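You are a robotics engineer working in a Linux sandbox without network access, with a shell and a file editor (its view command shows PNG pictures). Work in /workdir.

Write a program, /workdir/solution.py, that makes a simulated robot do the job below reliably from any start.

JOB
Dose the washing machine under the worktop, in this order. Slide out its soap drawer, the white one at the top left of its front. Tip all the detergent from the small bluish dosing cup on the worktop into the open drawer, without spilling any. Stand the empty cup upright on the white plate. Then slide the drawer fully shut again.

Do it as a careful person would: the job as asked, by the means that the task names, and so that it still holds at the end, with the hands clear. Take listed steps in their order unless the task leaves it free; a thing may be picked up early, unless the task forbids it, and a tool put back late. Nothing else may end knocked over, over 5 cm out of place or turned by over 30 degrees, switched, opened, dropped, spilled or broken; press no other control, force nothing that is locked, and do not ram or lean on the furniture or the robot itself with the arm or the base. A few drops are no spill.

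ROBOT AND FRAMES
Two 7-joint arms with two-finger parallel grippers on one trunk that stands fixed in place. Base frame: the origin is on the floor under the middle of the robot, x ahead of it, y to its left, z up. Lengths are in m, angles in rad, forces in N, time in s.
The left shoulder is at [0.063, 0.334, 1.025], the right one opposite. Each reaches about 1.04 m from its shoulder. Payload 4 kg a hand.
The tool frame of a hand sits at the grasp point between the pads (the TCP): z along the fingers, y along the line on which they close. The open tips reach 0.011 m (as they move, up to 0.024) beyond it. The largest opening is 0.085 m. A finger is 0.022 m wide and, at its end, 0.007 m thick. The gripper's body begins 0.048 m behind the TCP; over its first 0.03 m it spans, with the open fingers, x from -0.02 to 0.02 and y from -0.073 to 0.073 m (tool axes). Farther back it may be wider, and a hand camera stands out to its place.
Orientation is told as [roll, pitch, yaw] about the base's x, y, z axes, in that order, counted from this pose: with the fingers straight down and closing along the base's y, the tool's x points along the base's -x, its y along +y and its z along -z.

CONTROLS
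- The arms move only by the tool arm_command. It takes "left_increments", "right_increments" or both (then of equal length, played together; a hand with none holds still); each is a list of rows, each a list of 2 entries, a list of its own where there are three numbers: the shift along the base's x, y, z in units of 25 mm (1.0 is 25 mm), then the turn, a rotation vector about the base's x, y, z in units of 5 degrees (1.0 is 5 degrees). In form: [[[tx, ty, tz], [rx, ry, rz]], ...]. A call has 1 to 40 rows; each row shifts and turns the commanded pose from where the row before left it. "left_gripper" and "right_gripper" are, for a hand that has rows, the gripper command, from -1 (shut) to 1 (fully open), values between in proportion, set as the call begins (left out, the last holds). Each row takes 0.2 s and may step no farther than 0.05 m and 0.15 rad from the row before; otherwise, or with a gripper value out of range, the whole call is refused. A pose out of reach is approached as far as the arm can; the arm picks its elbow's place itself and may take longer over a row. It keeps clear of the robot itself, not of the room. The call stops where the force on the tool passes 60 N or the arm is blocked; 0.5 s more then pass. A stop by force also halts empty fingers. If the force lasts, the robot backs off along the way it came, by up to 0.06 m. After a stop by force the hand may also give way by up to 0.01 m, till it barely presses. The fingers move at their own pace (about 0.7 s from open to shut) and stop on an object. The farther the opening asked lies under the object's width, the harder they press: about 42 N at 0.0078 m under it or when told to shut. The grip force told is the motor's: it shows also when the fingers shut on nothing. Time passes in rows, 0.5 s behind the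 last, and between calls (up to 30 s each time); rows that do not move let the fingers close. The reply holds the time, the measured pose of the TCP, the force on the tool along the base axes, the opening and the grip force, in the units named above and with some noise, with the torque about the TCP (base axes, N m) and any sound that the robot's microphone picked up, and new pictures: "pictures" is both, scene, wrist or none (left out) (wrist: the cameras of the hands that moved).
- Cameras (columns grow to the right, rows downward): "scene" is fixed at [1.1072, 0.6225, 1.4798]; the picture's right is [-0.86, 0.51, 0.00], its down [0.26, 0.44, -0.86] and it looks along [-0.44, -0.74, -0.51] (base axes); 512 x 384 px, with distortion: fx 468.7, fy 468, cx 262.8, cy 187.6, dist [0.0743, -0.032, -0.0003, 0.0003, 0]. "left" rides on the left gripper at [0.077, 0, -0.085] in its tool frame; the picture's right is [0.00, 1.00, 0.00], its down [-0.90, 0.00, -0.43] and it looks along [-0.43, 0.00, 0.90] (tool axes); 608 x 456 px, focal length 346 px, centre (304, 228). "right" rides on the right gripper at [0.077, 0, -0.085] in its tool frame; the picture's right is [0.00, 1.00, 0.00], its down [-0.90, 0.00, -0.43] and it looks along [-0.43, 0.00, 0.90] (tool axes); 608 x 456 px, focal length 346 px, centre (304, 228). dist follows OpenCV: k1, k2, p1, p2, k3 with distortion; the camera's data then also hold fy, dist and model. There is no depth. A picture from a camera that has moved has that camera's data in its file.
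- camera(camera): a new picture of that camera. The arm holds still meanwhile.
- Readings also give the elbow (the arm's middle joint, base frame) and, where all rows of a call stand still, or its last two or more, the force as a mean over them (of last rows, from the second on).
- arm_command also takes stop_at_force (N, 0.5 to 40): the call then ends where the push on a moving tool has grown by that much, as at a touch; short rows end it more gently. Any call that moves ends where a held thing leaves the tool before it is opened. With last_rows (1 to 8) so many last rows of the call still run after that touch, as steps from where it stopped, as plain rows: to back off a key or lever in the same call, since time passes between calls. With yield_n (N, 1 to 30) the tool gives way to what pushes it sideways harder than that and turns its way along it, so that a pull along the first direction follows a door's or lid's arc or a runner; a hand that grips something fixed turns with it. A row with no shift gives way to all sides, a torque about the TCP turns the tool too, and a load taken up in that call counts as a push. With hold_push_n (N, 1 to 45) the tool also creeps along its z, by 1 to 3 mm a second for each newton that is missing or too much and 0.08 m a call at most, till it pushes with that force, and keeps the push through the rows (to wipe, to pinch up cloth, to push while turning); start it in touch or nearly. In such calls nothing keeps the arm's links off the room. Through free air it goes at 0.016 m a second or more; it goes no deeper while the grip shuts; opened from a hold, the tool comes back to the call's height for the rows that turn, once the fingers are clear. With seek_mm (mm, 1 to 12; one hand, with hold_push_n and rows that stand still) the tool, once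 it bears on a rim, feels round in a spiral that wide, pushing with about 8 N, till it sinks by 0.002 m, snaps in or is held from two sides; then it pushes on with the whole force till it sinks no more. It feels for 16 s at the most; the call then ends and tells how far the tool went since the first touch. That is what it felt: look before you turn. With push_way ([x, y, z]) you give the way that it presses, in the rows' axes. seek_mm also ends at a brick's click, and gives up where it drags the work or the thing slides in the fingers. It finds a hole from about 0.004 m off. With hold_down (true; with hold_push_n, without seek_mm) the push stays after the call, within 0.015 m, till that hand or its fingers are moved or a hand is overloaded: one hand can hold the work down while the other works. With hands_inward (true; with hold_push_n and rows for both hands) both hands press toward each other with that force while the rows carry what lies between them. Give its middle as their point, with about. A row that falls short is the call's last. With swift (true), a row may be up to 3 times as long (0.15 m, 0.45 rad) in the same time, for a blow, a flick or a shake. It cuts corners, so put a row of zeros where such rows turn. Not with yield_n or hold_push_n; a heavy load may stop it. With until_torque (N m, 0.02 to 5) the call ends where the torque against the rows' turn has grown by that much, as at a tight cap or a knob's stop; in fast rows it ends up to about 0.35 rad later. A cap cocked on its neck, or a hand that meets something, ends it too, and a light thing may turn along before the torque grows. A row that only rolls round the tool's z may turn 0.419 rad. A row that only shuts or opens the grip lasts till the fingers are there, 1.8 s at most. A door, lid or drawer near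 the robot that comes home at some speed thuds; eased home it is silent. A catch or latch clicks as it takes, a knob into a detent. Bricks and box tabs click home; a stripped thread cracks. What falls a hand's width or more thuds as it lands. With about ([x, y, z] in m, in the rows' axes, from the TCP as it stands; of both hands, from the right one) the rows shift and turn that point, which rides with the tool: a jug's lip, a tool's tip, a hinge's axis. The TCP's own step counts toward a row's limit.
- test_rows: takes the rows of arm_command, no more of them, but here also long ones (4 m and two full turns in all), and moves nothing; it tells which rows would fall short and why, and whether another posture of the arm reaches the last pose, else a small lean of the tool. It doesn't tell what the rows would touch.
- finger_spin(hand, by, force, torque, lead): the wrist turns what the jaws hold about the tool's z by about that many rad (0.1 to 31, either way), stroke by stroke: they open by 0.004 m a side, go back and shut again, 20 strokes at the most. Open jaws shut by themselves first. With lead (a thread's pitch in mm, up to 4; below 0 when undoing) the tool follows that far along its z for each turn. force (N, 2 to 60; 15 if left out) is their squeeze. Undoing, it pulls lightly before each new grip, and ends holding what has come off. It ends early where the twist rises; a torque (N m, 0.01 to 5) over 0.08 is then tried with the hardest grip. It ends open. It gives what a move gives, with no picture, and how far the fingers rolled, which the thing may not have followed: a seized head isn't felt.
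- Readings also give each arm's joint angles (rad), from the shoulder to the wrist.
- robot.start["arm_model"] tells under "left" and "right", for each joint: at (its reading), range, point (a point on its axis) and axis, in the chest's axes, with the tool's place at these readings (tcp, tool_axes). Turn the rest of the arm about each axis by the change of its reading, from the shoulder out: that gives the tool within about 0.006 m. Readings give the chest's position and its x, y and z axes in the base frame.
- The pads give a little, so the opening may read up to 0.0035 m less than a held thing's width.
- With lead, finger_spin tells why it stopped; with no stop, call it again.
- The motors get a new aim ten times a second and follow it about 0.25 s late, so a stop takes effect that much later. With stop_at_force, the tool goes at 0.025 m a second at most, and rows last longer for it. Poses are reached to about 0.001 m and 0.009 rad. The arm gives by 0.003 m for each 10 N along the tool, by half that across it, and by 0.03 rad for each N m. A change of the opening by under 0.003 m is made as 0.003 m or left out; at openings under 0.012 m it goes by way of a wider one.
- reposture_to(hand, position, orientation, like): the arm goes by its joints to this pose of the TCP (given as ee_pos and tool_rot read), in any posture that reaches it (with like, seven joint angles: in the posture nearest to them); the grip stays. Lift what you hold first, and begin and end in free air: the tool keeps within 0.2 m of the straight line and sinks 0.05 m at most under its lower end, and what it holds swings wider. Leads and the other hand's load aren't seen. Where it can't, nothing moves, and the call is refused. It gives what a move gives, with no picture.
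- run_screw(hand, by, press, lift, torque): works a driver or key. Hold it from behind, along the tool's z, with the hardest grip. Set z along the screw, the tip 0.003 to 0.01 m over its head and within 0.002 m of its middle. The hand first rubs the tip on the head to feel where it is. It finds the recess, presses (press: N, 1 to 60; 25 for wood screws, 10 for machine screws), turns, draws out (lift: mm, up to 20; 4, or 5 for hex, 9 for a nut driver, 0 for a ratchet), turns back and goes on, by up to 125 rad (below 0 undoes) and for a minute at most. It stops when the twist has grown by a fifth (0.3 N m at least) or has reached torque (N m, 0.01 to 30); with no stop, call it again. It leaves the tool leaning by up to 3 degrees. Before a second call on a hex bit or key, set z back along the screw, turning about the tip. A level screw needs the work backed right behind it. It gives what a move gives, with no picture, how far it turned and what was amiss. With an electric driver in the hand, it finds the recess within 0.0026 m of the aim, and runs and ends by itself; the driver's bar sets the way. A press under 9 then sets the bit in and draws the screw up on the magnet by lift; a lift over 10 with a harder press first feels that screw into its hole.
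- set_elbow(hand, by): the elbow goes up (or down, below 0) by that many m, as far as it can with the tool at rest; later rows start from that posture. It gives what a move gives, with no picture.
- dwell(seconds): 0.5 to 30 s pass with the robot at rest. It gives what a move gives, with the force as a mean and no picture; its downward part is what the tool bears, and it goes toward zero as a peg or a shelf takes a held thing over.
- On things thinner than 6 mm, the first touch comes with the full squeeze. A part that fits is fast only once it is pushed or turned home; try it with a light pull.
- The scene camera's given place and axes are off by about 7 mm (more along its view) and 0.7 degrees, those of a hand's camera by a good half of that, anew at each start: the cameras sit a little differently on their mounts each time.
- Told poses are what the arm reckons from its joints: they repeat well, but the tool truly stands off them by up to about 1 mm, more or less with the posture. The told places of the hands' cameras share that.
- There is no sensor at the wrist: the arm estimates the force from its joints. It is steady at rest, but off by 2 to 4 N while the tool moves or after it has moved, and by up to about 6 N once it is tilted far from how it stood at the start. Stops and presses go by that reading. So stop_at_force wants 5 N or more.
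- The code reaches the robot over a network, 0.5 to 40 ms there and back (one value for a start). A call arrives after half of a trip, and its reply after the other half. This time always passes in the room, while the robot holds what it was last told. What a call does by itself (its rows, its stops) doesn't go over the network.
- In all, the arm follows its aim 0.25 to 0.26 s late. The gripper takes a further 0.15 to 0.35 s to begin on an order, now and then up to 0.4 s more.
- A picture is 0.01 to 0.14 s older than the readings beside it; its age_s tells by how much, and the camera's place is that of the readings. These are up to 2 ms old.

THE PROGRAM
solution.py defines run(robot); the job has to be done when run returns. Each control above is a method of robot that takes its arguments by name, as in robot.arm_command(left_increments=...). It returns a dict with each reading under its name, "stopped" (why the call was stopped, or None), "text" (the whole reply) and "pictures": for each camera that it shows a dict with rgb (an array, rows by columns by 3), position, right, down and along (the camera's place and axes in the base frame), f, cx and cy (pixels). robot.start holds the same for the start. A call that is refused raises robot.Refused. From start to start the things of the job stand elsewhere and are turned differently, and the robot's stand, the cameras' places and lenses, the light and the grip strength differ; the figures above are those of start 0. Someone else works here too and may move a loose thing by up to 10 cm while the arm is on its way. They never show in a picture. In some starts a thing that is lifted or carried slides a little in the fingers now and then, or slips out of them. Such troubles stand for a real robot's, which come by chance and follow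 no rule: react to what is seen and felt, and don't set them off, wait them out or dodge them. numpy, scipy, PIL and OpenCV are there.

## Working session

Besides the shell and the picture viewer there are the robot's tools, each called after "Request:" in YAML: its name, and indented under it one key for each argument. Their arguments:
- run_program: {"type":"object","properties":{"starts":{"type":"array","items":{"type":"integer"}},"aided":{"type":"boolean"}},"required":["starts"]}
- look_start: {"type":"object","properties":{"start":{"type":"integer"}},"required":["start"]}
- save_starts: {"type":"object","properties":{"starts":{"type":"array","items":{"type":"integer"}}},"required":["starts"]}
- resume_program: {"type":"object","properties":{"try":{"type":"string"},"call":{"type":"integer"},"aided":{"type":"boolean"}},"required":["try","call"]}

Start 0 reads:
t: 0.0
left_ee_pos: [0.3626, 0.0977, 1.1809]
left_tool_rot: [0.0, 0.0, -0.002]
left_ft_force: [0.0, 0.0, 0.0]
left_wrist_torque: [0.0, 0.0, 0.0]
left_finger_gap: 0.0851
left_gripper_force: 0.0
left_joint angles: [0.623, 0.171, -0.035, 1.236, 0.005, 1.735, 2.487]
left_elbow: [0.121, 0.2929, 1.4389]
right_ee_pos: [0.408, -0.2122, 1.1164]
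right_tool_rot: [0.0, -0.002, 0.0]
right_ft_force: [0.0, 0.0, 0.0]
right_wrist_torque: [0.0, 0.0, 0.0]
right_finger_gap: 0.0851
right_gripper_force: 0.1
right_joint angles: [-0.278, 0.185, -0.738, 1.478, 0.124, 1.525, 2.686]
right_elbow: [0.1291, -0.357, 1.4389]
chest position: [0.0001, -0.0, 1.0249]
chest axes: [[1.0, 0.0, 0.0], [0.0, 1.0, 0.0], [0.0, 0.0, 1.0]]
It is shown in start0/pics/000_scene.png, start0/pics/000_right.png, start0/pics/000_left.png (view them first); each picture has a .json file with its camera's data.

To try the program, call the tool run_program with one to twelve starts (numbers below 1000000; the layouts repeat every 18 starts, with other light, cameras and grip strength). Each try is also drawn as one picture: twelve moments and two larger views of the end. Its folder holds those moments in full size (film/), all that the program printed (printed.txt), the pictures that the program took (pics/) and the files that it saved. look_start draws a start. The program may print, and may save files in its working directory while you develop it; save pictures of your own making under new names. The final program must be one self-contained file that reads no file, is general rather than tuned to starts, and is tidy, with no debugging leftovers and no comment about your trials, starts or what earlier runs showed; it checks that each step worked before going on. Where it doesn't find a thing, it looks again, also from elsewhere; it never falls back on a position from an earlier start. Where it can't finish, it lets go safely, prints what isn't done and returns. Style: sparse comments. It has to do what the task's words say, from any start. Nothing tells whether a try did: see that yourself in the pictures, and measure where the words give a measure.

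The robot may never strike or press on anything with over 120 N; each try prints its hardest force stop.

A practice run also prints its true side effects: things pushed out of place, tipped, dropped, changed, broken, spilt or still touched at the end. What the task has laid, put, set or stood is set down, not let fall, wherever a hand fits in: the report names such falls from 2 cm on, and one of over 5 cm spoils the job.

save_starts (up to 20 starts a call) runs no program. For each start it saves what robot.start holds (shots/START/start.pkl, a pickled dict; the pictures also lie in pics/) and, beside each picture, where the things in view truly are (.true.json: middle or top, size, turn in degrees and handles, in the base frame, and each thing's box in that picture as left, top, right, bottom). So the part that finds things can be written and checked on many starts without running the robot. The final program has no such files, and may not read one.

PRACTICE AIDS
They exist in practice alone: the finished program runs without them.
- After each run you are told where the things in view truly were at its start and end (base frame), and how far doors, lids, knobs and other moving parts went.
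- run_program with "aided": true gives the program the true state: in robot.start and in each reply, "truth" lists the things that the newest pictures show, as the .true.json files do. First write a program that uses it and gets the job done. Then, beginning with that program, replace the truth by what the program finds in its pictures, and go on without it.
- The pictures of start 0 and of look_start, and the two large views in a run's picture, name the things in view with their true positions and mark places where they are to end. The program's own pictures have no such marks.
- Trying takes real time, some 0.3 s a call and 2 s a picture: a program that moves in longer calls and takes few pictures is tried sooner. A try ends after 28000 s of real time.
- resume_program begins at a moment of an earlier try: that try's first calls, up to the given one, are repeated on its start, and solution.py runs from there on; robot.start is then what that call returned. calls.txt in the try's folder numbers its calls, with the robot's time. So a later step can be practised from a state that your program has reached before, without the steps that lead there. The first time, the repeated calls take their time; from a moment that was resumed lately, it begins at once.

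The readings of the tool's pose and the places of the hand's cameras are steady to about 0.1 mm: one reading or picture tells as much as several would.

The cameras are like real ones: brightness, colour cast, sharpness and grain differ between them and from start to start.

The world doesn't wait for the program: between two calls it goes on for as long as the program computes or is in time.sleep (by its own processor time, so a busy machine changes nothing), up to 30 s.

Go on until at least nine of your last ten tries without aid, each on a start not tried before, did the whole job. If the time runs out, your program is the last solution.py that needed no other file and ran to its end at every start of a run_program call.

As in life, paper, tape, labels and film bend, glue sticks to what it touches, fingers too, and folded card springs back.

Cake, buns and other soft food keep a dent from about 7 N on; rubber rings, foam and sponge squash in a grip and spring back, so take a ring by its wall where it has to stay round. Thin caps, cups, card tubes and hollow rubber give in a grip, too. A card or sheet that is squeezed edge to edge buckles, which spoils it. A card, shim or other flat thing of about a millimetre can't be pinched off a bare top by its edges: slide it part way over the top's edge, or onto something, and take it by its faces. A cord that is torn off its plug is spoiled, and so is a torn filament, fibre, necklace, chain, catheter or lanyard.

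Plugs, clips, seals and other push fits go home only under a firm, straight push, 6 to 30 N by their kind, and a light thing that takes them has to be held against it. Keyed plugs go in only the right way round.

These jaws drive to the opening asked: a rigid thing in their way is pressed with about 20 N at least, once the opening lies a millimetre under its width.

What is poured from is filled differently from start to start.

```bash
cd /workdir; ls -laR . | head -50; cat start0/pics/*.json; python3 -V; nproc; free -g
```

```text
.:
total 16
drwxr-xr-x  4 agent agent 4096 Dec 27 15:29 .
drwxr-xr-x 22 root  root  4096 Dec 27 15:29 ..
drwxr-xr-x  2 agent agent 4096 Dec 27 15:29 pics
drwxr-xr-x  3 agent agent 4096 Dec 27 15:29 start0

./pics:
total 8
drwxr-xr-x 2 agent agent 4096 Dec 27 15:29 .
drwxr-xr-x 4 agent agent 4096 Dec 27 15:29 ..

./start0:
total 12
drwxr-xr-x 3 agent agent 4096 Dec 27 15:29 .
drwxr-xr-x 4 agent agent 4096 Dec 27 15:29 ..
drwxr-xr-x 2 agent agent 4096 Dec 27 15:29 pics

./start0/pics:
total 1236
drwxr-xr-x 2 agent agent   4096 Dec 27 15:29 .
drwxr-xr-x 3 agent agent   4096 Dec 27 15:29 ..
-rw-r--r-- 1 agent agent    195 Jan  1  1970 000_left.json
-rw-r--r-- 1 agent agent 515347 Jan  1  1970 000_left.png
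-rw-r--r-- 1 agent agent    193 Jan  1  1970 000_right.json
-rw-r--r-- 1 agent agent 435475 Jan  1  1970 000_right.png
-rw-r--r-- 1 agent agent    276 Jan  1  1970 000_scene.json
-rw-r--r-- 1 agent agent 289340 Jan  1  1970 000_scene.png
{"position": [0.2856, 0.0973, 1.2657], "right": [0.0015, 1.0, 0.0011], "down": [0.9032, -0.0018, 0.4293], "along": [0.4293, 0.0002, -0.9032], "f": 346.3, "cx": 304.0, "cy": 228.0, "age_s": 0.121}{"position": [0.331, -0.2129, 1.2009], "right": [-0.0022, 1.0, 0.0014], "down": [0.9024, 0.0014, 0.431], "along": [0.431, 0.0023, -0.9024], "f": 346.3, "cx": 304.0, "cy": 228.0, "age_s": 0.123}{"position": [1.1072, 0.6225, 1.4798], "right": [-0.8611, 0.5084, 0.0], "down": [0.2594, 0.4393, -0.8601], "along": [-0.4373, -0.7406, -0.5102], "f": 468.7, "cx": 262.8, "cy": 187.6, "fy": 468.0, "dist": [0.0743, -0.032, -0.0003, 0.0003, 0], "model": "radial", "age_s": 0.117}Python 3.13.15
2
               total        used        free      shared  buff/cache   available
Mem:               3           0           3           0           0           3
Swap:              0           0           0
```

View /workdir/start0/pics/000_scene.png

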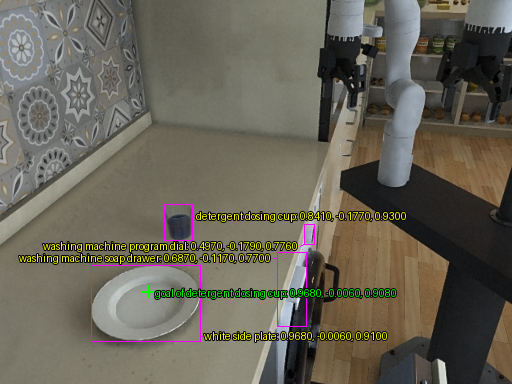

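View /workdir/start0/pics/000_right.png

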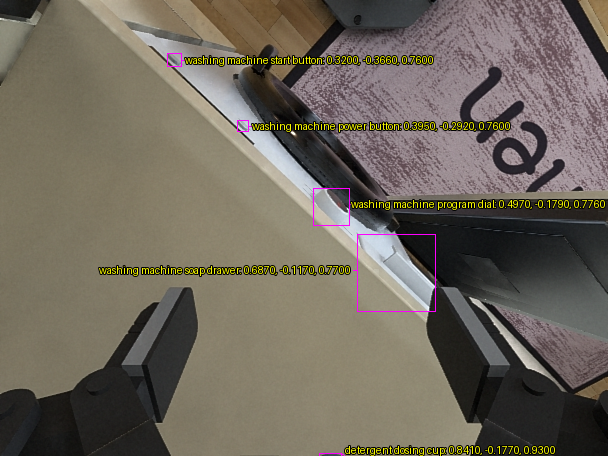

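View /workdir/start0/pics/000_left.png

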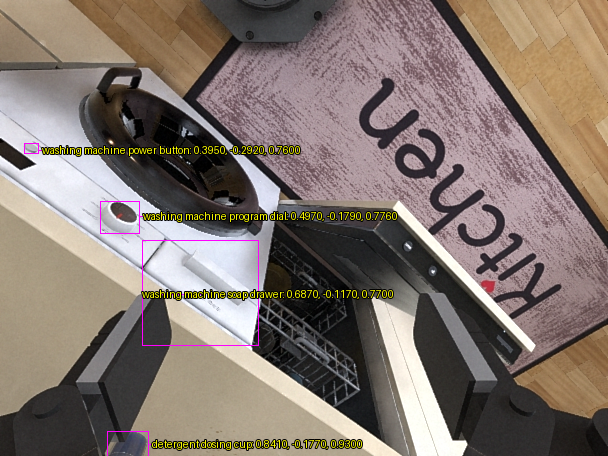

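Request:
save_starts:
  starts: [0,1,2,3,4,5,6,7,8,9,10,11,12,13,14,15,16,17]

```text
shots/0: start.pkl, pics/000_scene.true.json, pics/000_right.true.json, pics/000_left.true.json
shots/1: start.pkl, pics/000_scene.true.json, pics/000_right.true.json, pics/000_left.true.json
shots/2: start.pkl, pics/000_scene.true.json, pics/000_right.true.json, pics/000_left.true.json
shots/3: start.pkl, pics/000_scene.true.json, pics/000_right.true.json, pics/000_left.true.json
shots/4: start.pkl, pics/000_scene.true.json, pics/000_right.true.json, pics/000_left.true.json
shots/5: start.pkl, pics/000_scene.true.json, pics/000_right.true.json, pics/000_left.true.json
shots/6: start.pkl, pics/000_scene.true.json, pics/000_right.true.json, pics/000_left.true.json
shots/7: start.pkl, pics/000_scene.true.json, pics/000_right.true.json, pics/000_left.true.json
shots/8: start.pkl, pics/000_scene.true.json, pics/000_right.true.json, pics/000_left.true.json
shots/9: start.pkl, pics/000_scene.true.json, pics/000_right.true.json, pics/000_left.true.json
shots/10: start.pkl, pics/000_scene.true.json, pics/000_right.true.json, pics/000_left.true.json
shots/11: start.pkl, pics/000_scene.true.json, pics/000_right.true.json, pics/000_left.true.json
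shots/12: start.pkl, pics/000_scene.true.json, pics/000_right.true.json, pics/000_left.true.json
shots/13: start.pkl, pics/000_scene.true.json, pics/000_right.true.json, pics/000_left.true.json
shots/14: start.pkl, pics/000_scene.true.json, pics/000_right.true.json, pics/000_left.true.json
shots/15: start.pkl, pics/000_scene.true.json, pics/000_right.true.json, pics/000_left.true.json
shots/16: start.pkl, pics/000_scene.true.json, pics/000_right.true.json, pics/000_left.true.json
shots/17: start.pkl, pics/000_scene.true.json, pics/000_right.true.json, pics/000_left.true.json
```

```bash
cd /workdir; ls shots/0 shots/0/pics; cat shots/0/pics/*.true.json; echo; python3 -c "
import pickle
d=pickle.load(open('shots/0/start.pkl','rb'))
for k,v in d.items():
    if k=='pictures':
        for c,p in v.items(): print(c,{a:(b if a!='rgb' else b.shape) for a,b in p.items()})
    else: print(k,repr(v))
"; pip list 2>/dev/null
```

```text
shots/0:
pics
start.pkl

shots/0/pics:
000_left.json
000_left.png
000_left.true.json
000_right.json
000_right.png
000_right.true.json
000_scene.json
000_scene.png
000_scene.true.json
{"time_s": 0.0, "things": [{"name": "washing machine soap drawer", "centre": [0.687, -0.117, 0.77], "handles": [[0.616, -0.04, 0.751]], "moves": "slides", "axis": [-0.71, 0.71, 0.0], "now": 0.0, "shut_open": [0.0, 0.2], "box": [142, 240, 258, 345]}, {"name": "detergent dosing cup", "centre": [0.841, -0.177, 0.93], "size": [0.056, 0.056, 0.06], "yaw": -151.0, "tilt": 0, "foot_top_z": [0.9, 0.96], "box": [107, 431, 148, 456]}, {"name": "white side plate", "centre": [0.968, -0.006, 0.91], "size": [0.18, 0.18, 0.02], "yaw": -37.0, "tilt": 0, "foot_top_z": [0.9, 0.92]}, {"name": "washing machine program dial", "centre": [0.497, -0.179, 0.776], "handles": [[0.495, -0.177,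 0.776]], "moves": "turns", "axis": [0.71, -0.71, 0.0], "pivot": [0.504, -0.186, 0.776], "now": -0.0, "shut_open": [0.0, 315.0], "box": [100, 201, 139, 233]}, {"name": "washing machine power button", "centre": [0.395, -0.292, 0.76], "handles": [[0.394, -0.291, 0.76]], "moves": "slides", "axis": [0.71, -0.71, 0.0], "now": -0.0, "shut_open": [0.0, 0.002], "box": [24, 143, 38, 153]}, {"name": "washing machine start button", "centre": [0.32, -0.366, 0.76], "handles": [[0.319, -0.365, 0.76]], "moves": "slides", "axis": [0.71, -0.71, 0.0], "now": -0.0, "shut_open": [0.0, 0.002]}]}{"time_s": 0.0, "things": [{"name": "washing machine soap drawer", "centre": [0.687, -0.117, 0.77], "handles": [[0.616, -0.04, 0.751]], "moves": "slides", "axis": [-0.71, 0.71, 0.0], "now": 0.0, "shut_open": [0.0, 0.2], "box": [357, 234, 435, 311]}, {"name": "detergent dosing cup", "centre": [0.841, -0.177, 0.93], "size": [0.056, 0.056, 0.06], "yaw": -151.0, "tilt": 0, "foot_top_z": [0.9, 0.96], "box": [319, 453, 341, 456]}, {"name": "white side plate", "centre": [0.968, -0.006, 0.91], "size": [0.18, 0.18, 0.02], "yaw": -37.0, "tilt": 0, "foot_top_z": [0.9, 0.92]}, {"name": "washing machine program dial", "centre": [0.497, -0.179, 0.776], "handles": [[0.495, -0.177, 0.776]], "moves": "turns", "axis": [0.71, -0.71, 0.0], "pivot": [0.504, -0.186, 0.776], "now": -0.0, "shut_open": [0.0, 315.0], "box": [313, 188, 349, 225]}, {"name": "washing machine power button", "centre": [0.395, -0.292, 0.76], "handles": [[0.394, -0.291, 0.76]], "moves": "slides", "axis": [0.71, -0.71, 0.0], "now": -0.0, "shut_open": [0.0, 0.002], "box": [237, 120, 248, 131]}, {"name": "washing machine start button", "centre": [0.32, -0.366, 0.76], "handles": [[0.319, -0.365, 0.76]], "moves": "slides", "axis": [0.71, -0.71, 0.0], "now":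 -0.0, "shut_open": [0.0, 0.002], "box": [167, 53, 181, 66]}]}{"time_s": 0.0, "things": [{"name": "washing machine soap drawer", "centre": [0.687, -0.117, 0.77], "handles": [[0.616, -0.04, 0.751]], "moves": "slides", "axis": [-0.71, 0.71, 0.0], "now": 0.0, "shut_open": [0.0, 0.2], "box": [277, 252, 306, 326]}, {"name": "detergent dosing cup", "centre": [0.841, -0.177, 0.93], "size": [0.056, 0.056, 0.06], "yaw": -151.0, "tilt": 0, "foot_top_z": [0.9, 0.96], "box": [164, 204, 192, 240]}, {"name": "white side plate", "centre": [0.968, -0.006, 0.91], "size": [0.18, 0.18, 0.02], "yaw": -37.0, "tilt": 0, "foot_top_z": [0.9, 0.92], "box": [91, 265, 200, 341]}, {"name": "washing machine program dial", "centre": [0.497, -0.179, 0.776], "handles": [[0.495, -0.177, 0.776]], "moves": "turns", "axis": [0.71, -0.71, 0.0], "pivot": [0.504, -0.186, 0.776], "now": -0.0, "shut_open": [0.0, 315.0], "box": [304, 224, 314, 244]}, {"name": "washing machine power button", "centre": [0.395, -0.292, 0.76], "handles": [[0.394, -0.291, 0.76]], "moves": "slides", "axis": [0.71, -0.71, 0.0], "now": -0.0, "shut_open": [0.0, 0.002]}, {"name": "washing machine start button", "centre": [0.32, -0.366, 0.76], "handles": [[0.319, -0.365, 0.76]], "moves": "slides", "axis": [0.71, -0.71, 0.0], "now": -0.0, "shut_open": [0.0, 0.002]}]}
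stopped None
text 't: 0.0\nleft_ee_pos: [0.3626, 0.0977, 1.1809]\nleft_tool_rot: [0.0, 0.0, -0.002]\nleft_ft_force: [0.0, 0.0, 0.0]\nleft_wrist_torque: [0.0, 0.0, 0.0]\nleft_finger_gap: 0.0851\nleft_gripper_force: 0.0\nleft_joint angles: [0.623, 0.171, -0.035, 1.236, 0.005, 1.735, 2.487]\nleft_elbow: [0.121, 0.2929, 1.4389]\nright_ee_pos: [0.408, -0.2122, 1.1164]\nright_tool_rot: [0.0, -0.002, 0.0]\nright_ft_force: [0.0, 0.0, 0.0]\nright_wrist_torque: [0.0, 0.0, 0.0]\nright_finger_gap: 0.0851\nright_gripper_force: 0.1\nright_joint angles: [-0.278, 0.185, -0.738, 1.478, 0.124, 1.525, 2.686]\nright_elbow: [0.1291, -0.357, 1.4389]\nchest position: [0.0001, -0.0, 1.0249]\nchest axes: [[1.0, 0.0, 0.0], [0.0, 1.0, 0.0], [0.0, 0.0, 1.0]]'
t 0.0
left_ee_pos [0.3626, 0.0977, 1.1809]
left_tool_rot [0.0, 0.0, -0.002]
left_ft_force [0.0, 0.0, 0.0]
left_wrist_torque [0.0, 0.0, 0.0]
left_finger_gap 0.0851
left_gripper_force 0.0
left_joint angles [0.623, 0.171, -0.035, 1.236, 0.005, 1.735, 2.487]
left_elbow [0.121, 0.2929, 1.4389]
right_ee_pos [0.408, -0.2122, 1.1164]
right_tool_rot [0.0, -0.002, 0.0]
right_ft_force [0.0, 0.0, 0.0]
right_wrist_torque [0.0, 0.0, 0.0]
right_finger_gap 0.0851
right_gripper_force 0.1
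right_joint angles [-0.278, 0.185, -0.738, 1.478, 0.124, 1.525, 2.686]
right_elbow [0.1291, -0.357, 1.4389]
chest position [0.0001, -0.0, 1.0249]
chest axes [[1.0, 0.0, 0.0], [0.0, 1.0, 0.0], [0.0, 0.0, 1.0]]
scene {'position': array([1.1072, 0.6225, 1.4798]), 'right': array([-0.8611,  0.5084,  0.    ]), 'down': array([ 0.2594,  0.4393, -0.8601]), 'along': array([-0.4373, -0.7406, -0.5102]), 'f': 468.7, 'cx': 262.8, 'cy': 187.6, 'fy': 468.0, 'dist': array([ 0.0743, -0.032 , -0.0003,  0.0003,  0.    ]), 'model': 'radial', 'age_s': 0.117, 'rgb': (384, 512, 3)}
right {'position': array([ 0.331 , -0.2129,  1.2009]), 'right': array([-0.0022,  1.    ,  0.0014]), 'down': array([0.9024, 0.0014, 0.431 ]), 'along': array([ 0.431 ,  0.0023, -0.9024]), 'f': 346.3, 'cx': 304.0, 'cy': 228.0, 'age_s': 0.123, 'rgb': (456, 608, 3)}
left {'position': array([0.2856, 0.0973, 1.2657]), 'right': array([0.0015, 1.    , 0.0011]), 'down': array([ 0.9032, -0.0018,  0.4293]), 'along': array([ 4.293e-01,  2.000e-04, -9.032e-01]), 'f': 346.3, 'cx': 304.0, 'cy': 228.0, 'age_s': 0.121, 'rgb': (456, 608, 3)}
arm_model {'left': {'at': [0.62326, 0.17139, -0.0356, 1.23604, 0.00576, 1.73486, 2.48675], 'range': [[-3.05433, 3.05433], [-2.19911, 2.19911], [-3.05433, 3.05433], [0.03491, 2.53073], [-3.05433, 3.05433], [-2.04204, 2.04204], [-3.05433, 3.05433]], 'point': [[0.06, 0.33, -0.1284], [0.0631, 0.3344, 0.0], [0.096, 0.3186, 0.2073], [0.1212, 0.2926, 0.4146], [0.2801, 0.1619, 0.4486], [0.3628, 0.0979, 0.4658], [0.3625, 0.0978, 0.2984]], 'axis': [[0.0, 0.0, -1.0], [0.5837, 0.812, 0.0], [0.1385, -0.0995, 0.9854], [0.6118, 0.791, -0.0061], [0.7811, -0.6029, 0.1627], [0.6111, 0.7916, -0.0004], [-0.0008, 0.0001, -1.0]], 'slides': [False, False, False, False, False, False, False], 'tcp': [0.3624, 0.0978, 0.1563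], 'tool_axes': [[-1.0, 0.0026, 0.0008], [0.0026, 1.0, 0.0001], [-0.0008, 0.0001, -1.0]]}, 'right': {'at': [-0.27803, 0.18588, -0.73758, 1.4776, 0.12462, 1.52472, 2.68571], 'range': [[-3.05433, 3.05433], [-2.19911, 2.19911], [-3.05433, 3.05433], [0.03491, 2.53073], [-3.05433, 3.05433], [-2.04204, 2.04204], [-3.05433, 3.05433]], 'point': [[0.06, -0.33, -0.1284], [0.0585, -0.3352, 0.0], [0.0942, -0.352, 0.2068], [0.1288, -0.3569, 0.4143], [0.3129, -0.2594, 0.4058], [0.4078, -0.2126, 0.4011], [0.4079, -0.2124, 0.2336]], 'axis': [[0.0, 0.0, 1.0], [0.2744, 0.9616, 0.0], [-0.1777, 0.0507, -0.9828], [-0.4325, 0.893, 0.1243], [-0.8967, -0.4405, 0.0446], [-0.4409, 0.8976, 0.0001], [-0.0012, -0.0007, 1.0]], 'slides': [False, False, False, False, False, False, False], 'tcp': [0.4081, -0.2123, 0.0916], 'tool_axes': [[-1.0, -0.0008, -0.0012], [-0.0008, 1.0, 0.0007], [0.0012, 0.0007, -1.0]]}}
```

```bash
cd /workdir; mkdir -p dev view; cat > dev/summ.py <<'E'
import json,pickle,numpy as np,sys
for s in map(int,sys.argv[1:]):
    d=pickle.load(open(f'shots/{s}/start.pkl','rb'))
    T={}
    for c in ['scene','left','right']:
        for t in json.load(open(f'shots/{s}/pics/000_{c}.true.json'))['things']:
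            T.setdefault(t['name'],t); 
    print('==',s,'L',d['left_ee_pos'],'R',d['right_ee_pos'],'cam',d['pictures']['scene']['position'],d['pictures']['scene']['f'], d['chest position'])
    for n,t in T.items():
        if 'button' in n: continue
        print('   ',n,{k:v for k,v in t.items() if k in('centre','handles','axis','size','shut_open','foot_top_z')})
E
python3 dev/summ.py $(seq 0 17)
cat > dev/mont.py <<'E'
import sys
from PIL import Image,ImageDraw
def mont(files,out,cols,scale=1.0,labels=None):
    ims=[Image.open(f).convert('RGB') if isinstance(f,str) else f for f in files]
    w=int(max(i.width for i in ims)*scale);h=int(max(i.height for i in ims)*scale)
    rows=(len(ims)+cols-1)//cols
    M=Image.new('RGB',(w*cols,h*rows))
    for k,i in enumerate(ims):
        i=i.resize((int(i.width*scale),int(i.height*scale)),Image.LANCZOS)
        ImageDraw.Draw(i).text((3,3),str(labels[k] if labels else k),fill=(255,0,0))
        M.paste(i,((k%cols)*w,(k//cols)*h))
    M.save(out)
if __name__=='__main__':
    mont(sys.argv[4:],sys.argv[1],int(sys.argv[2]),float(sys.argv[3]),[f[-40:] for f in sys.argv[4:]])
E
python3 dev/mont.py view/a.png 3 1 $(for s in 0 1 2 3 4 5 6 7 8; do echo shots/$s/pics/000_scene.png; done)
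python3 dev/mont.py view/b.png 3 1 $(for s in 9 10 11 12 13 14 15 16 17; do echo shots/$s/pics/000_scene.png; done)
```

```text
== 0 L [0.3626, 0.0977, 1.1809] R [0.408, -0.2122, 1.1164] cam [1.1072 0.6225 1.4798] 468.7 [0.0001, -0.0, 1.0249]
    washing machine soap drawer {'centre': [0.687, -0.117, 0.77], 'handles': [[0.616, -0.04, 0.751]], 'axis': [-0.71, 0.71, 0.0], 'shut_open': [0.0, 0.2]}
    detergent dosing cup {'centre': [0.841, -0.177, 0.93], 'size': [0.056, 0.056, 0.06], 'foot_top_z': [0.9, 0.96]}
    white side plate {'centre': [0.968, -0.006, 0.91], 'size': [0.18, 0.18, 0.02], 'foot_top_z': [0.9, 0.92]}
    washing machine program dial {'centre': [0.497, -0.179, 0.776], 'handles': [[0.495, -0.177, 0.776]], 'axis': [0.71, -0.71, 0.0], 'shut_open': [0.0, 315.0]}
== 1 L [0.3552, 0.1228, 1.1527] R [0.4019, -0.224, 1.1692] cam [1.0723 0.4237 1.5165] 417.3 [-0.0002, -0.0, 1.0247]
    washing machine soap drawer {'centre': [0.723, -0.082, 0.77], 'handles': [[0.652, -0.004, 0.751]], 'axis': [-0.71, 0.71, 0.0], 'shut_open': [0.0, 0.2]}
    detergent dosing cup {'centre': [0.617, -0.215, 0.93], 'size': [0.056, 0.056, 0.06], 'foot_top_z': [0.9, 0.96]}
    white side plate {'centre': [0.844, -0.276, 0.91], 'size': [0.18, 0.18, 0.02], 'foot_top_z': [0.9, 0.92]}
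    washing machine program dial {'centre': [0.532, -0.143, 0.776], 'handles': [[0.531, -0.142, 0.776]], 'axis': [0.71, -0.71, 0.0], 'shut_open': [0.0, 315.0]}
== 2 L [0.4351, 0.4515, 1.1163] R [0.3736, 0.0434, 1.1163] cam [0.5633 1.2677 1.5429] 385.0 [-0.0002, -0.0, 1.025]
    washing machine soap drawer {'centre': [0.669, 0.403, 0.77], 'handles': [[0.564, 0.407, 0.751]], 'axis': [-1.0, 0.0, 0.0], 'shut_open': [0.0, 0.2]}
    detergent dosing cup {'centre': [0.647, 0.174, 0.93], 'size': [0.056, 0.056, 0.06], 'foot_top_z': [0.9, 0.96]}
    white side plate {'centre': [0.717, 0.764, 0.91], 'size': [0.18, 0.18, 0.02], 'foot_top_z': [0.9, 0.92]}
    dishwasher start key {'centre': [0.303, 0.595, 0.75], 'handles': [[0.301, 0.595, 0.752]], 'axis': [0.47, 0.0, -0.88], 'shut_open': [0.0, 0.003]}
    washing machine program dial {'centre': [0.578, 0.225, 0.776], 'handles': [[0.576, 0.225, 0.776]], 'axis': [1.0, 0.0, 0.0], 'shut_open': [0.0, 315.0]}
    dishwasher programme key {'centre': [0.303, 0.665, 0.75], 'handles': [[0.301, 0.665, 0.752]], 'axis': [0.47, 0.0, -0.88], 'shut_open': [0.0, 0.003]}
== 3 L [0.3744, 0.2664, 1.1587] R [0.442, -0.124, 1.1163] cam [0.3428 0.7329 1.6656] 422.2 [0.0, -0.0001, 1.0248]
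    washing machine soap drawer {'centre': [0.669, 0.103, 0.77], 'handles': [[0.564, 0.107, 0.751]], 'axis': [-1.0, 0.0, 0.0], 'shut_open': [0.0, 0.2]}
    detergent dosing cup {'centre': [0.619, -0.239, 0.93], 'size': [0.056, 0.056, 0.06], 'foot_top_z': [0.9, 0.96]}
    white side plate {'centre': [0.83, 0.299, 0.91], 'size': [0.18, 0.18, 0.02], 'foot_top_z': [0.9, 0.92]}
    washing machine program dial {'centre': [0.578, -0.075, 0.776], 'handles': [[0.576, -0.075, 0.776]], 'axis': [1.0, 0.0, 0.0], 'shut_open': [0.0, 315.0]}
    dishwasher start key {'centre': [0.303, 0.296, 0.75], 'handles': [[0.301, 0.296, 0.752]], 'axis': [0.47, 0.0, -0.88], 'shut_open': [0.0, 0.003]}
    dishwasher programme key {'centre': [0.303, 0.365, 0.75], 'handles': [[0.301, 0.365, 0.752]], 'axis': [0.47, 0.0, -0.88], 'shut_open': [0.0, 0.003]}
== 4 L [0.3675, 0.0812, 1.2023] R [0.3078, -0.2158, 1.2282] cam [1.0256 0.3404 1.6552] 384.8 [-0.0, -0.0001, 1.0248]
    washing machine soap drawer {'centre': [0.758, -0.188, 0.77], 'handles': [[0.687, -0.11, 0.751]], 'axis': [-0.71, 0.71, 0.0], 'shut_open': [0.0, 0.2]}
    detergent dosing cup {'centre': [0.729, -0.464, 0.93], 'size': [0.056, 0.056, 0.06], 'foot_top_z': [0.9, 0.96]}
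    white side plate {'centre': [0.918, -0.089, 0.91], 'size': [0.18, 0.18, 0.02], 'foot_top_z': [0.9, 0.92]}
== 5 L [0.4211, 0.1842, 1.15] R [0.4088, -0.2113, 1.1642] cam [ 0.9371 -0.5072  1.6265] 353.0 [-0.0002, 0.0, 1.0248]
    washing machine soap drawer {'centre': [0.966, -0.091, 0.77], 'handles': [[0.888, -0.162, 0.751]], 'axis': [-0.71, -0.71, 0.0], 'shut_open': [0.0, 0.2]}
    detergent dosing cup {'centre': [0.875, -0.062, 0.93], 'size': [0.056, 0.056, 0.06], 'foot_top_z': [0.9, 0.96]}
    white side plate {'centre': [0.701, 0.354, 0.91], 'size': [0.18, 0.18, 0.02], 'foot_top_z': [0.9, 0.92]}
    dishwasher programme key {'centre': [0.521, -0.164, 0.75], 'handles': [[0.52, -0.165, 0.752]], 'axis': [0.33, 0.33, -0.88], 'shut_open': [0.0, 0.003]}
    dishwasher start key {'centre': [0.571, -0.214, 0.75], 'handles': [[0.57, -0.215, 0.752]], 'axis': [0.33, 0.33, -0.88], 'shut_open': [0.0, 0.003]}
== 6 L [0.3739, -0.0417, 1.2242] R [0.3174, -0.3332, 1.2244] cam [ 1.1984 -0.5268  1.6413] 385.2 [0.0, 0.0001, 1.0248]
    washing machine soap drawer {'centre': [0.453, -0.619, 0.77], 'handles': [[0.457, -0.514, 0.751]], 'axis': [0.0, 1.0, 0.0], 'shut_open': [0.0, 0.2]}
    detergent dosing cup {'centre': [0.25, -0.855, 0.93], 'size': [0.056, 0.056, 0.06], 'foot_top_z': [0.9, 0.96]}
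    white side plate {'centre': [0.703, -0.721, 0.91], 'size': [0.18, 0.18, 0.02], 'foot_top_z': [0.9, 0.92]}
== 7 L [0.4351, 0.1484, 1.1162] R [0.4035, -0.2211, 1.1388] cam [0.9808 0.5131 1.6029] 467.8 [0.0001, 0.0002, 1.0248]
    washing machine soap drawer {'centre': [0.723, -0.082, 0.77], 'handles': [[0.652, -0.004, 0.751]], 'axis': [-0.71, 0.71, 0.0], 'shut_open': [0.0, 0.2]}
    detergent dosing cup {'centre': [0.624, -0.322, 0.93], 'size': [0.056, 0.056, 0.06], 'foot_top_z': [0.9, 0.96]}
    white side plate {'centre': [0.899, -0.049, 0.91], 'size': [0.18, 0.18, 0.02], 'foot_top_z': [0.9, 0.92]}
    washing machine program dial {'centre': [0.532, -0.143, 0.776], 'handles': [[0.531, -0.142, 0.776]], 'axis': [0.71, -0.71, 0.0], 'shut_open': [0.0, 315.0]}
    dishwasher start key {'centre': [0.6, 0.313, 0.75], 'handles': [[0.599, 0.314, 0.752]], 'axis': [0.33, -0.33, -0.88], 'shut_open': [0.0, 0.003]}
== 8 L [0.4243, 0.1772, 1.1408] R [0.4229, -0.1804, 1.1412] cam [0.94   0.7269 1.4785] 423.4 [0.0002, 0.0, 1.0247]
    washing machine soap drawer {'centre': [0.793, -0.082, 0.77], 'handles': [[0.722, -0.005, 0.751]], 'axis': [-0.71, 0.71, 0.0], 'shut_open': [0.0, 0.2]}
    detergent dosing cup {'centre': [0.577, -0.208, 0.93], 'size': [0.056, 0.056, 0.06], 'foot_top_z': [0.9, 0.96]}
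    white side plate {'centre': [0.983, -0.006, 0.91], 'size': [0.18, 0.18, 0.02], 'foot_top_z': [0.9, 0.92]}
    washing machine program dial {'centre': [0.603, -0.143, 0.776], 'handles': [[0.601, -0.142, 0.776]], 'axis': [0.71, -0.71, 0.0], 'shut_open': [0.0, 315.0]}
== 9 L [0.5437, -0.0029, 1.1156] R [0.3955, -0.4859, 1.1165] cam [0.9836 0.3709 1.755 ] 420.6 [0.0001, 0.0001, 1.0247]
    washing machine soap drawer {'centre': [0.546, -0.329, 0.77], 'handles': [[0.475, -0.252, 0.751]], 'axis': [-0.71, 0.71, 0.0], 'shut_open': [0.0, 0.2]}
    detergent dosing cup {'centre': [0.651, -0.481, 0.93], 'size': [0.056, 0.056, 0.06], 'foot_top_z': [0.9, 0.96]}
    white side plate {'centre': [0.95, -0.101, 0.91], 'size': [0.18, 0.18, 0.02], 'foot_top_z': [0.9, 0.92]}
    washing machine program dial {'centre': [0.356, -0.391, 0.776], 'handles': [[0.354, -0.389, 0.776]], 'axis': [0.71, -0.71, 0.0], 'shut_open': [0.0, 315.0]}
    dishwasher programme key {'centre': [0.472, 0.115, 0.75], 'handles': [[0.471, 0.116, 0.752]], 'axis': [0.33, -0.33, -0.88], 'shut_open': [0.0, 0.003]}
    dishwasher start key {'centre': [0.423, 0.066, 0.75], 'handles': [[0.422, 0.067, 0.752]], 'axis': [0.33, -0.33, -0.88], 'shut_open': [0.0, 0.003]}
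== 10 L [0.3586, 0.114, 1.1931] R [0.3333, -0.1745, 1.1979] cam [1.1059 0.7357 1.9563] 518.2 [0.0, 0.0002, 1.0248]
    washing machine soap drawer {'centre': [0.723, -0.153, 0.77], 'handles': [[0.652, -0.075, 0.751]], 'axis': [-0.71, 0.71, 0.0], 'shut_open': [0.0, 0.2]}
    detergent dosing cup {'centre': [0.727, -0.124, 0.93], 'size': [0.056, 0.056, 0.06], 'foot_top_z': [0.9, 0.96]}
    white side plate {'centre': [1.012, -0.011, 0.91], 'size': [0.18, 0.18, 0.02], 'foot_top_z': [0.9, 0.92]}
== 11 L [0.4363, 0.1464, 1.1161] R [0.3338, -0.1739, 1.1831] cam [0.7303 0.5872 1.5493] 460.2 [-0.0001, -0.0001, 1.0246]
    washing machine soap drawer {'centre': [0.758, -0.117, 0.77], 'handles': [[0.687, -0.04, 0.751]], 'axis': [-0.71, 0.71, 0.0], 'shut_open': [0.0, 0.2]}
    detergent dosing cup {'centre': [0.609, -0.242, 0.93], 'size': [0.056, 0.056, 0.06], 'foot_top_z': [0.9, 0.96]}
    white side plate {'centre': [0.913, -0.208, 0.91], 'size': [0.18, 0.18, 0.02], 'foot_top_z': [0.9, 0.92]}
    dishwasher start key {'centre': [0.635, 0.278, 0.75], 'handles': [[0.634, 0.279, 0.752]], 'axis': [0.33, -0.33, -0.88], 'shut_open': [0.0, 0.003]}
== 12 L [0.3638, 0.4962, 1.1752] R [0.4598, 0.0054, 1.1457] cam [-0.045   1.0456  1.5632] 437.0 [0.0, -0.0002, 1.0247]
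    washing machine soap drawer {'centre': [0.669, 0.403, 0.77], 'handles': [[0.564, 0.407, 0.751]], 'axis': [-1.0, 0.0, 0.0], 'shut_open': [0.0, 0.2]}
    detergent dosing cup {'centre': [0.737, 0.272, 0.93], 'size': [0.056, 0.056, 0.06], 'foot_top_z': [0.9, 0.96]}
    white side plate {'centre': [0.684, 0.79, 0.91], 'size': [0.18, 0.18, 0.02], 'foot_top_z': [0.9, 0.92]}
    oven door {'centre': [0.598, -0.391, 1.108], 'handles': [[0.53, -0.391, 1.303]], 'axis': [0.0, -1.0, 0.0], 'shut_open': [0.0, 88.0]}
    dishwasher start key {'centre': [0.303, 0.595, 0.75], 'handles': [[0.301, 0.595, 0.752]], 'axis': [0.47, 0.0, -0.88], 'shut_open': [0.0, 0.003]}
    washing machine program dial {'centre': [0.578, 0.225, 0.776], 'handles': [[0.576, 0.225, 0.776]], 'axis': [1.0, 0.0, 0.0], 'shut_open': [0.0, 315.0]}
== 13 L [0.3572, 0.1185, 1.1979] R [0.4039, -0.2208, 1.1763] cam [ 0.9077 -0.6391  1.4675] 386.3 [0.0, 0.0001, 1.0248]
    washing machine soap drawer {'centre': [0.895, -0.091, 0.77], 'handles': [[0.818, -0.162, 0.751]], 'axis': [-0.71, -0.71, 0.0], 'shut_open': [0.0, 0.2]}
    detergent dosing cup {'centre': [0.938, 0.01, 0.93], 'size': [0.056, 0.056, 0.06], 'foot_top_z': [0.9, 0.96]}
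    white side plate {'centre': [0.733, 0.199, 0.91], 'size': [0.18, 0.18, 0.02], 'foot_top_z': [0.9, 0.92]}
    dishwasher programme key {'centre': [0.451, -0.164, 0.75], 'handles': [[0.45, -0.165, 0.752]], 'axis': [0.33, 0.33, -0.88], 'shut_open': [0.0, 0.003]}
    dishwasher start key {'centre': [0.5, -0.213, 0.75], 'handles': [[0.499, -0.214, 0.752]], 'axis': [0.33, 0.33, -0.88], 'shut_open': [0.0, 0.003]}
== 14 L [0.3647, 0.0938, 1.1842] R [0.3207, -0.196, 1.205] cam [1.1715 0.6106 1.8944] 518.2 [-0.0, 0.0001, 1.0248]
    washing machine soap drawer {'centre': [0.758, -0.117, 0.77], 'handles': [[0.687, -0.04, 0.751]], 'axis': [-0.71, 0.71, 0.0], 'shut_open': [0.0, 0.2]}
    detergent dosing cup {'centre': [0.776, -0.254, 0.93], 'size': [0.056, 0.056, 0.06], 'foot_top_z': [0.9, 0.96]}
    white side plate {'centre': [0.911, -0.094, 0.91], 'size': [0.18, 0.18, 0.02], 'foot_top_z': [0.9, 0.92]}
== 15 L [0.3721, 0.3959, 1.1666] R [0.3752, 0.0276, 1.117] cam [-0.1983  1.5488  1.9052] 518.2 [0.0001, -0.0001, 1.0251]
    washing machine soap drawer {'centre': [0.669, 0.403, 0.77], 'handles': [[0.564, 0.407, 0.751]], 'axis': [-1.0, 0.0, 0.0], 'shut_open': [0.0, 0.2]}
    detergent dosing cup {'centre': [0.811, 0.309, 0.93], 'size': [0.056, 0.056, 0.06], 'foot_top_z': [0.9, 0.96]}
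    white side plate {'centre': [0.732, 0.57, 0.91], 'size': [0.18, 0.18, 0.02], 'foot_top_z': [0.9, 0.92]}
    oven mode dial {'centre': [0.569, -0.221, 1.395], 'handles': [[0.566, -0.221, 1.395]], 'axis': [1.0, 0.0, 0.0], 'shut_open': [0.0, 270.0]}
    washing machine program dial {'centre': [0.578, 0.225, 0.776], 'handles': [[0.576, 0.225, 0.776]], 'axis': [1.0, 0.0, 0.0], 'shut_open': [0.0, 315.0]}
== 16 L [0.3748, -0.0341, 1.1366] R [0.3652, -0.4013, 1.1478] cam [ 1.1856 -0.4955  1.9002] 518.2 [-0.0, 0.0, 1.0247]
    washing machine soap drawer {'centre': [0.453, -0.619, 0.77], 'handles': [[0.457, -0.514, 0.751]], 'axis': [0.0, 1.0, 0.0], 'shut_open': [0.0, 0.2]}
    detergent dosing cup {'centre': [0.154, -0.597, 0.93], 'size': [0.056, 0.056, 0.06], 'foot_top_z': [0.9, 0.96]}
    white side plate {'centre': [0.397, -0.613, 0.91], 'size': [0.18, 0.18, 0.02], 'foot_top_z': [0.9, 0.92]}
    washing machine program dial {'centre': [0.275, -0.528, 0.776], 'handles': [[0.275, -0.526, 0.776]], 'axis': [0.0, -1.0, 0.0], 'shut_open': [0.0, 315.0]}
== 17 L [0.3536, 0.1283, 1.1951] R [0.332, -0.1767, 1.1771] cam [ 1.0038 -0.4473  1.5929] 373.6 [0.0, 0.0, 1.025]
    washing machine soap drawer {'centre': [0.895, -0.091, 0.77], 'handles': [[0.818, -0.162, 0.751]], 'axis': [-0.71, -0.71, 0.0], 'shut_open': [0.0, 0.2]}
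    detergent dosing cup {'centre': [0.808, 0.059, 0.93], 'size': [0.056, 0.056, 0.06], 'foot_top_z': [0.9, 0.96]}
    white side plate {'centre': [0.644, 0.32, 0.91], 'size': [0.18, 0.18, 0.02], 'foot_top_z': [0.9, 0.92]}
    dishwasher programme key {'centre': [0.451, -0.164, 0.75], 'handles': [[0.45, -0.165, 0.752]], 'axis': [0.33, 0.33, -0.88], 'shut_open': [0.0, 0.003]}
```

View /workdir/view/a.png

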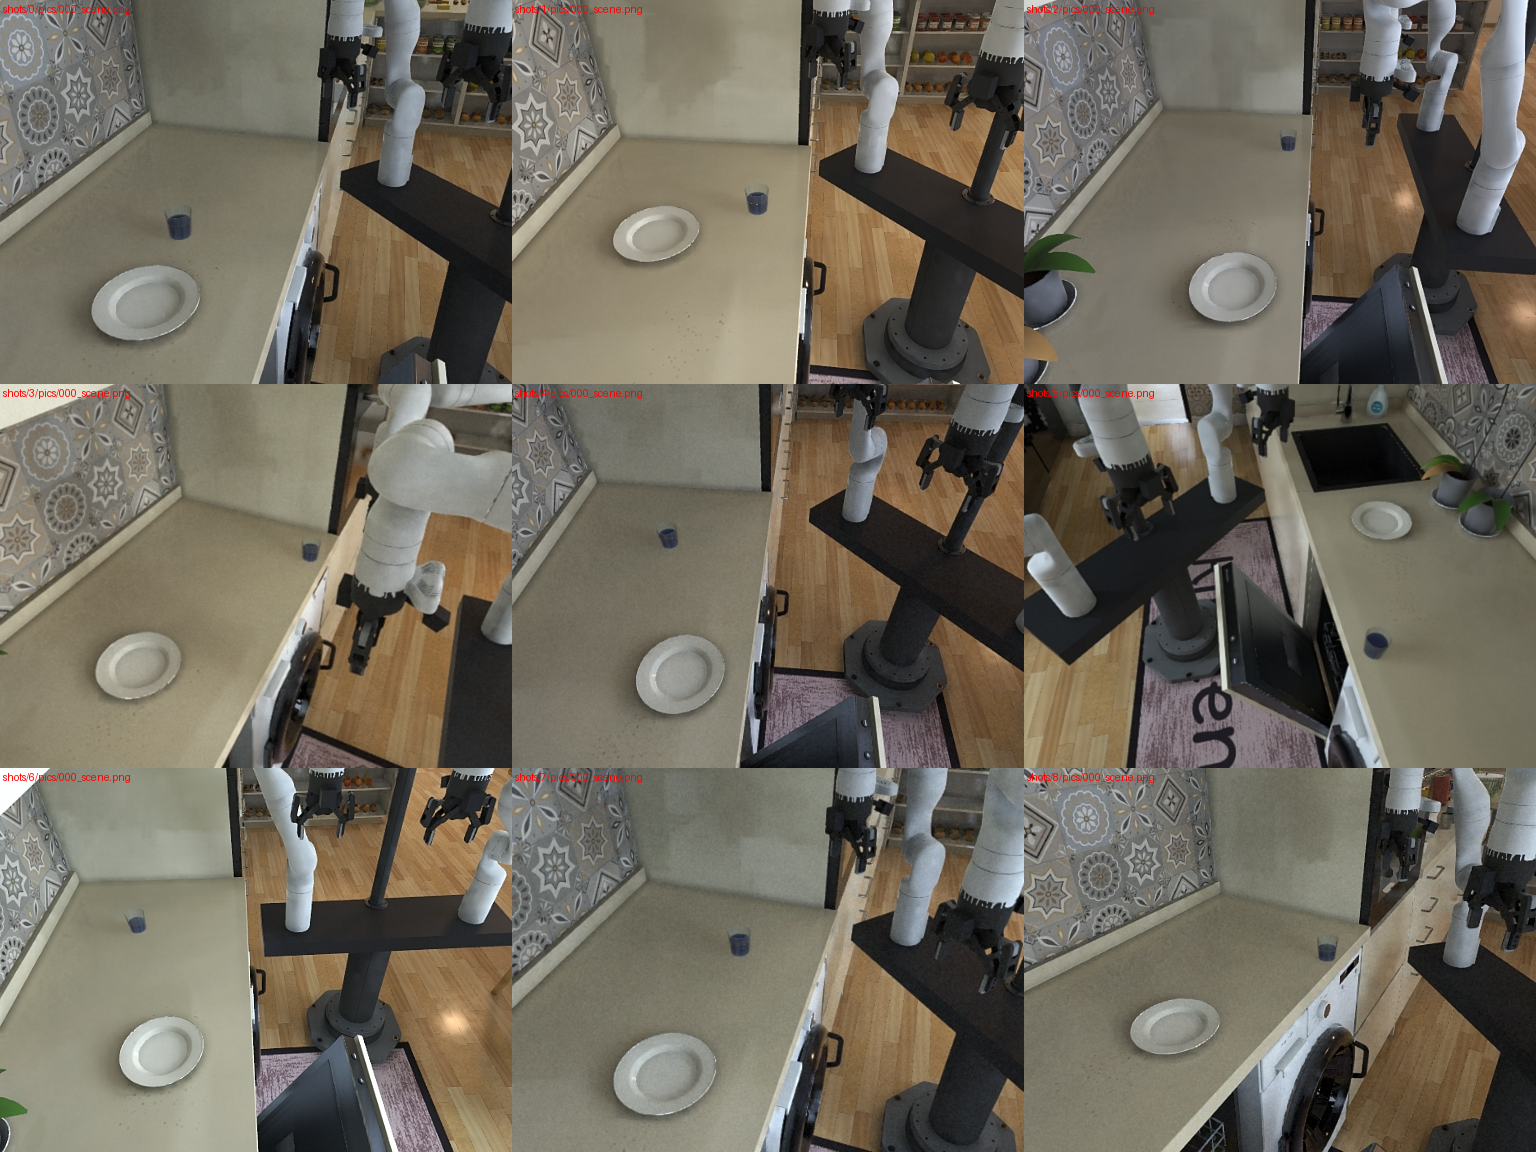

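View /workdir/view/b.png

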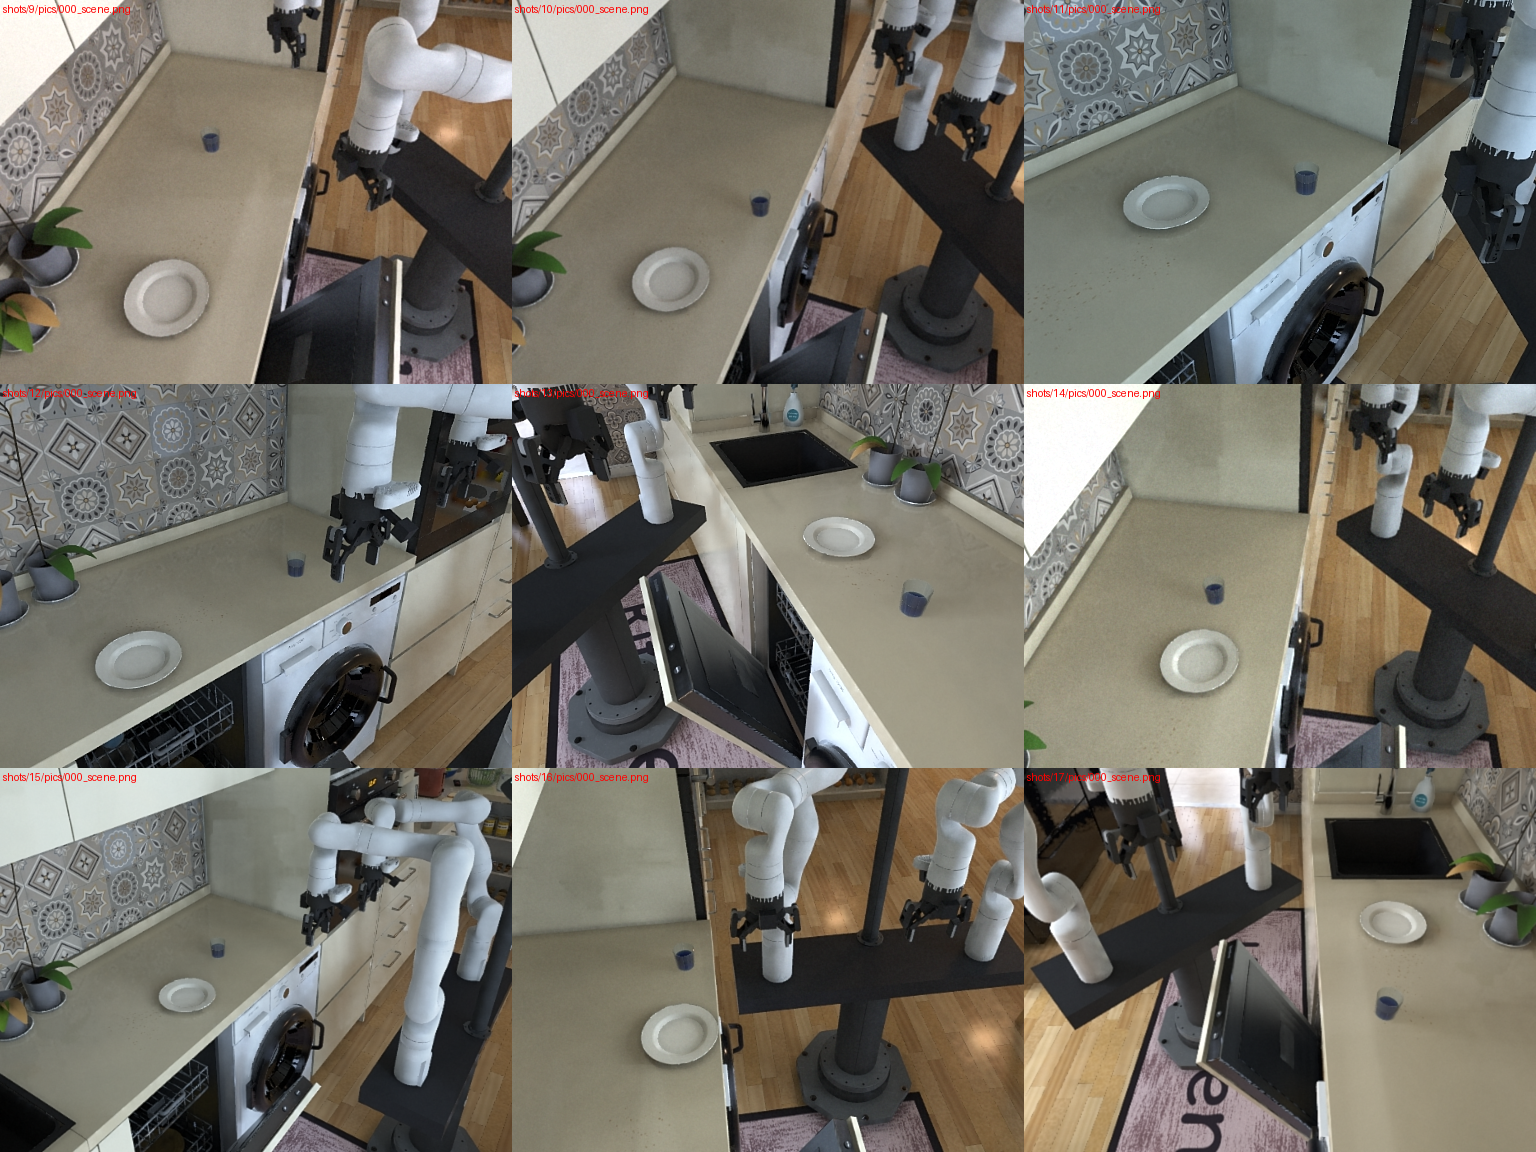

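```bash
cd /workdir; python3 dev/mont.py view/a.png 4 0.66 $(for s in 1 2 3 4 5 6 7 8; do echo shots/$s/pics/000_left.png shots/$s/pics/000_right.png; done)
python3 dev/mont.py view/b.png 4 0.66 $(for s in 9 10 11 12 13 15 16 17; do echo shots/$s/pics/000_left.png shots/$s/pics/000_right.png; done)
```

```text
(no output)
```

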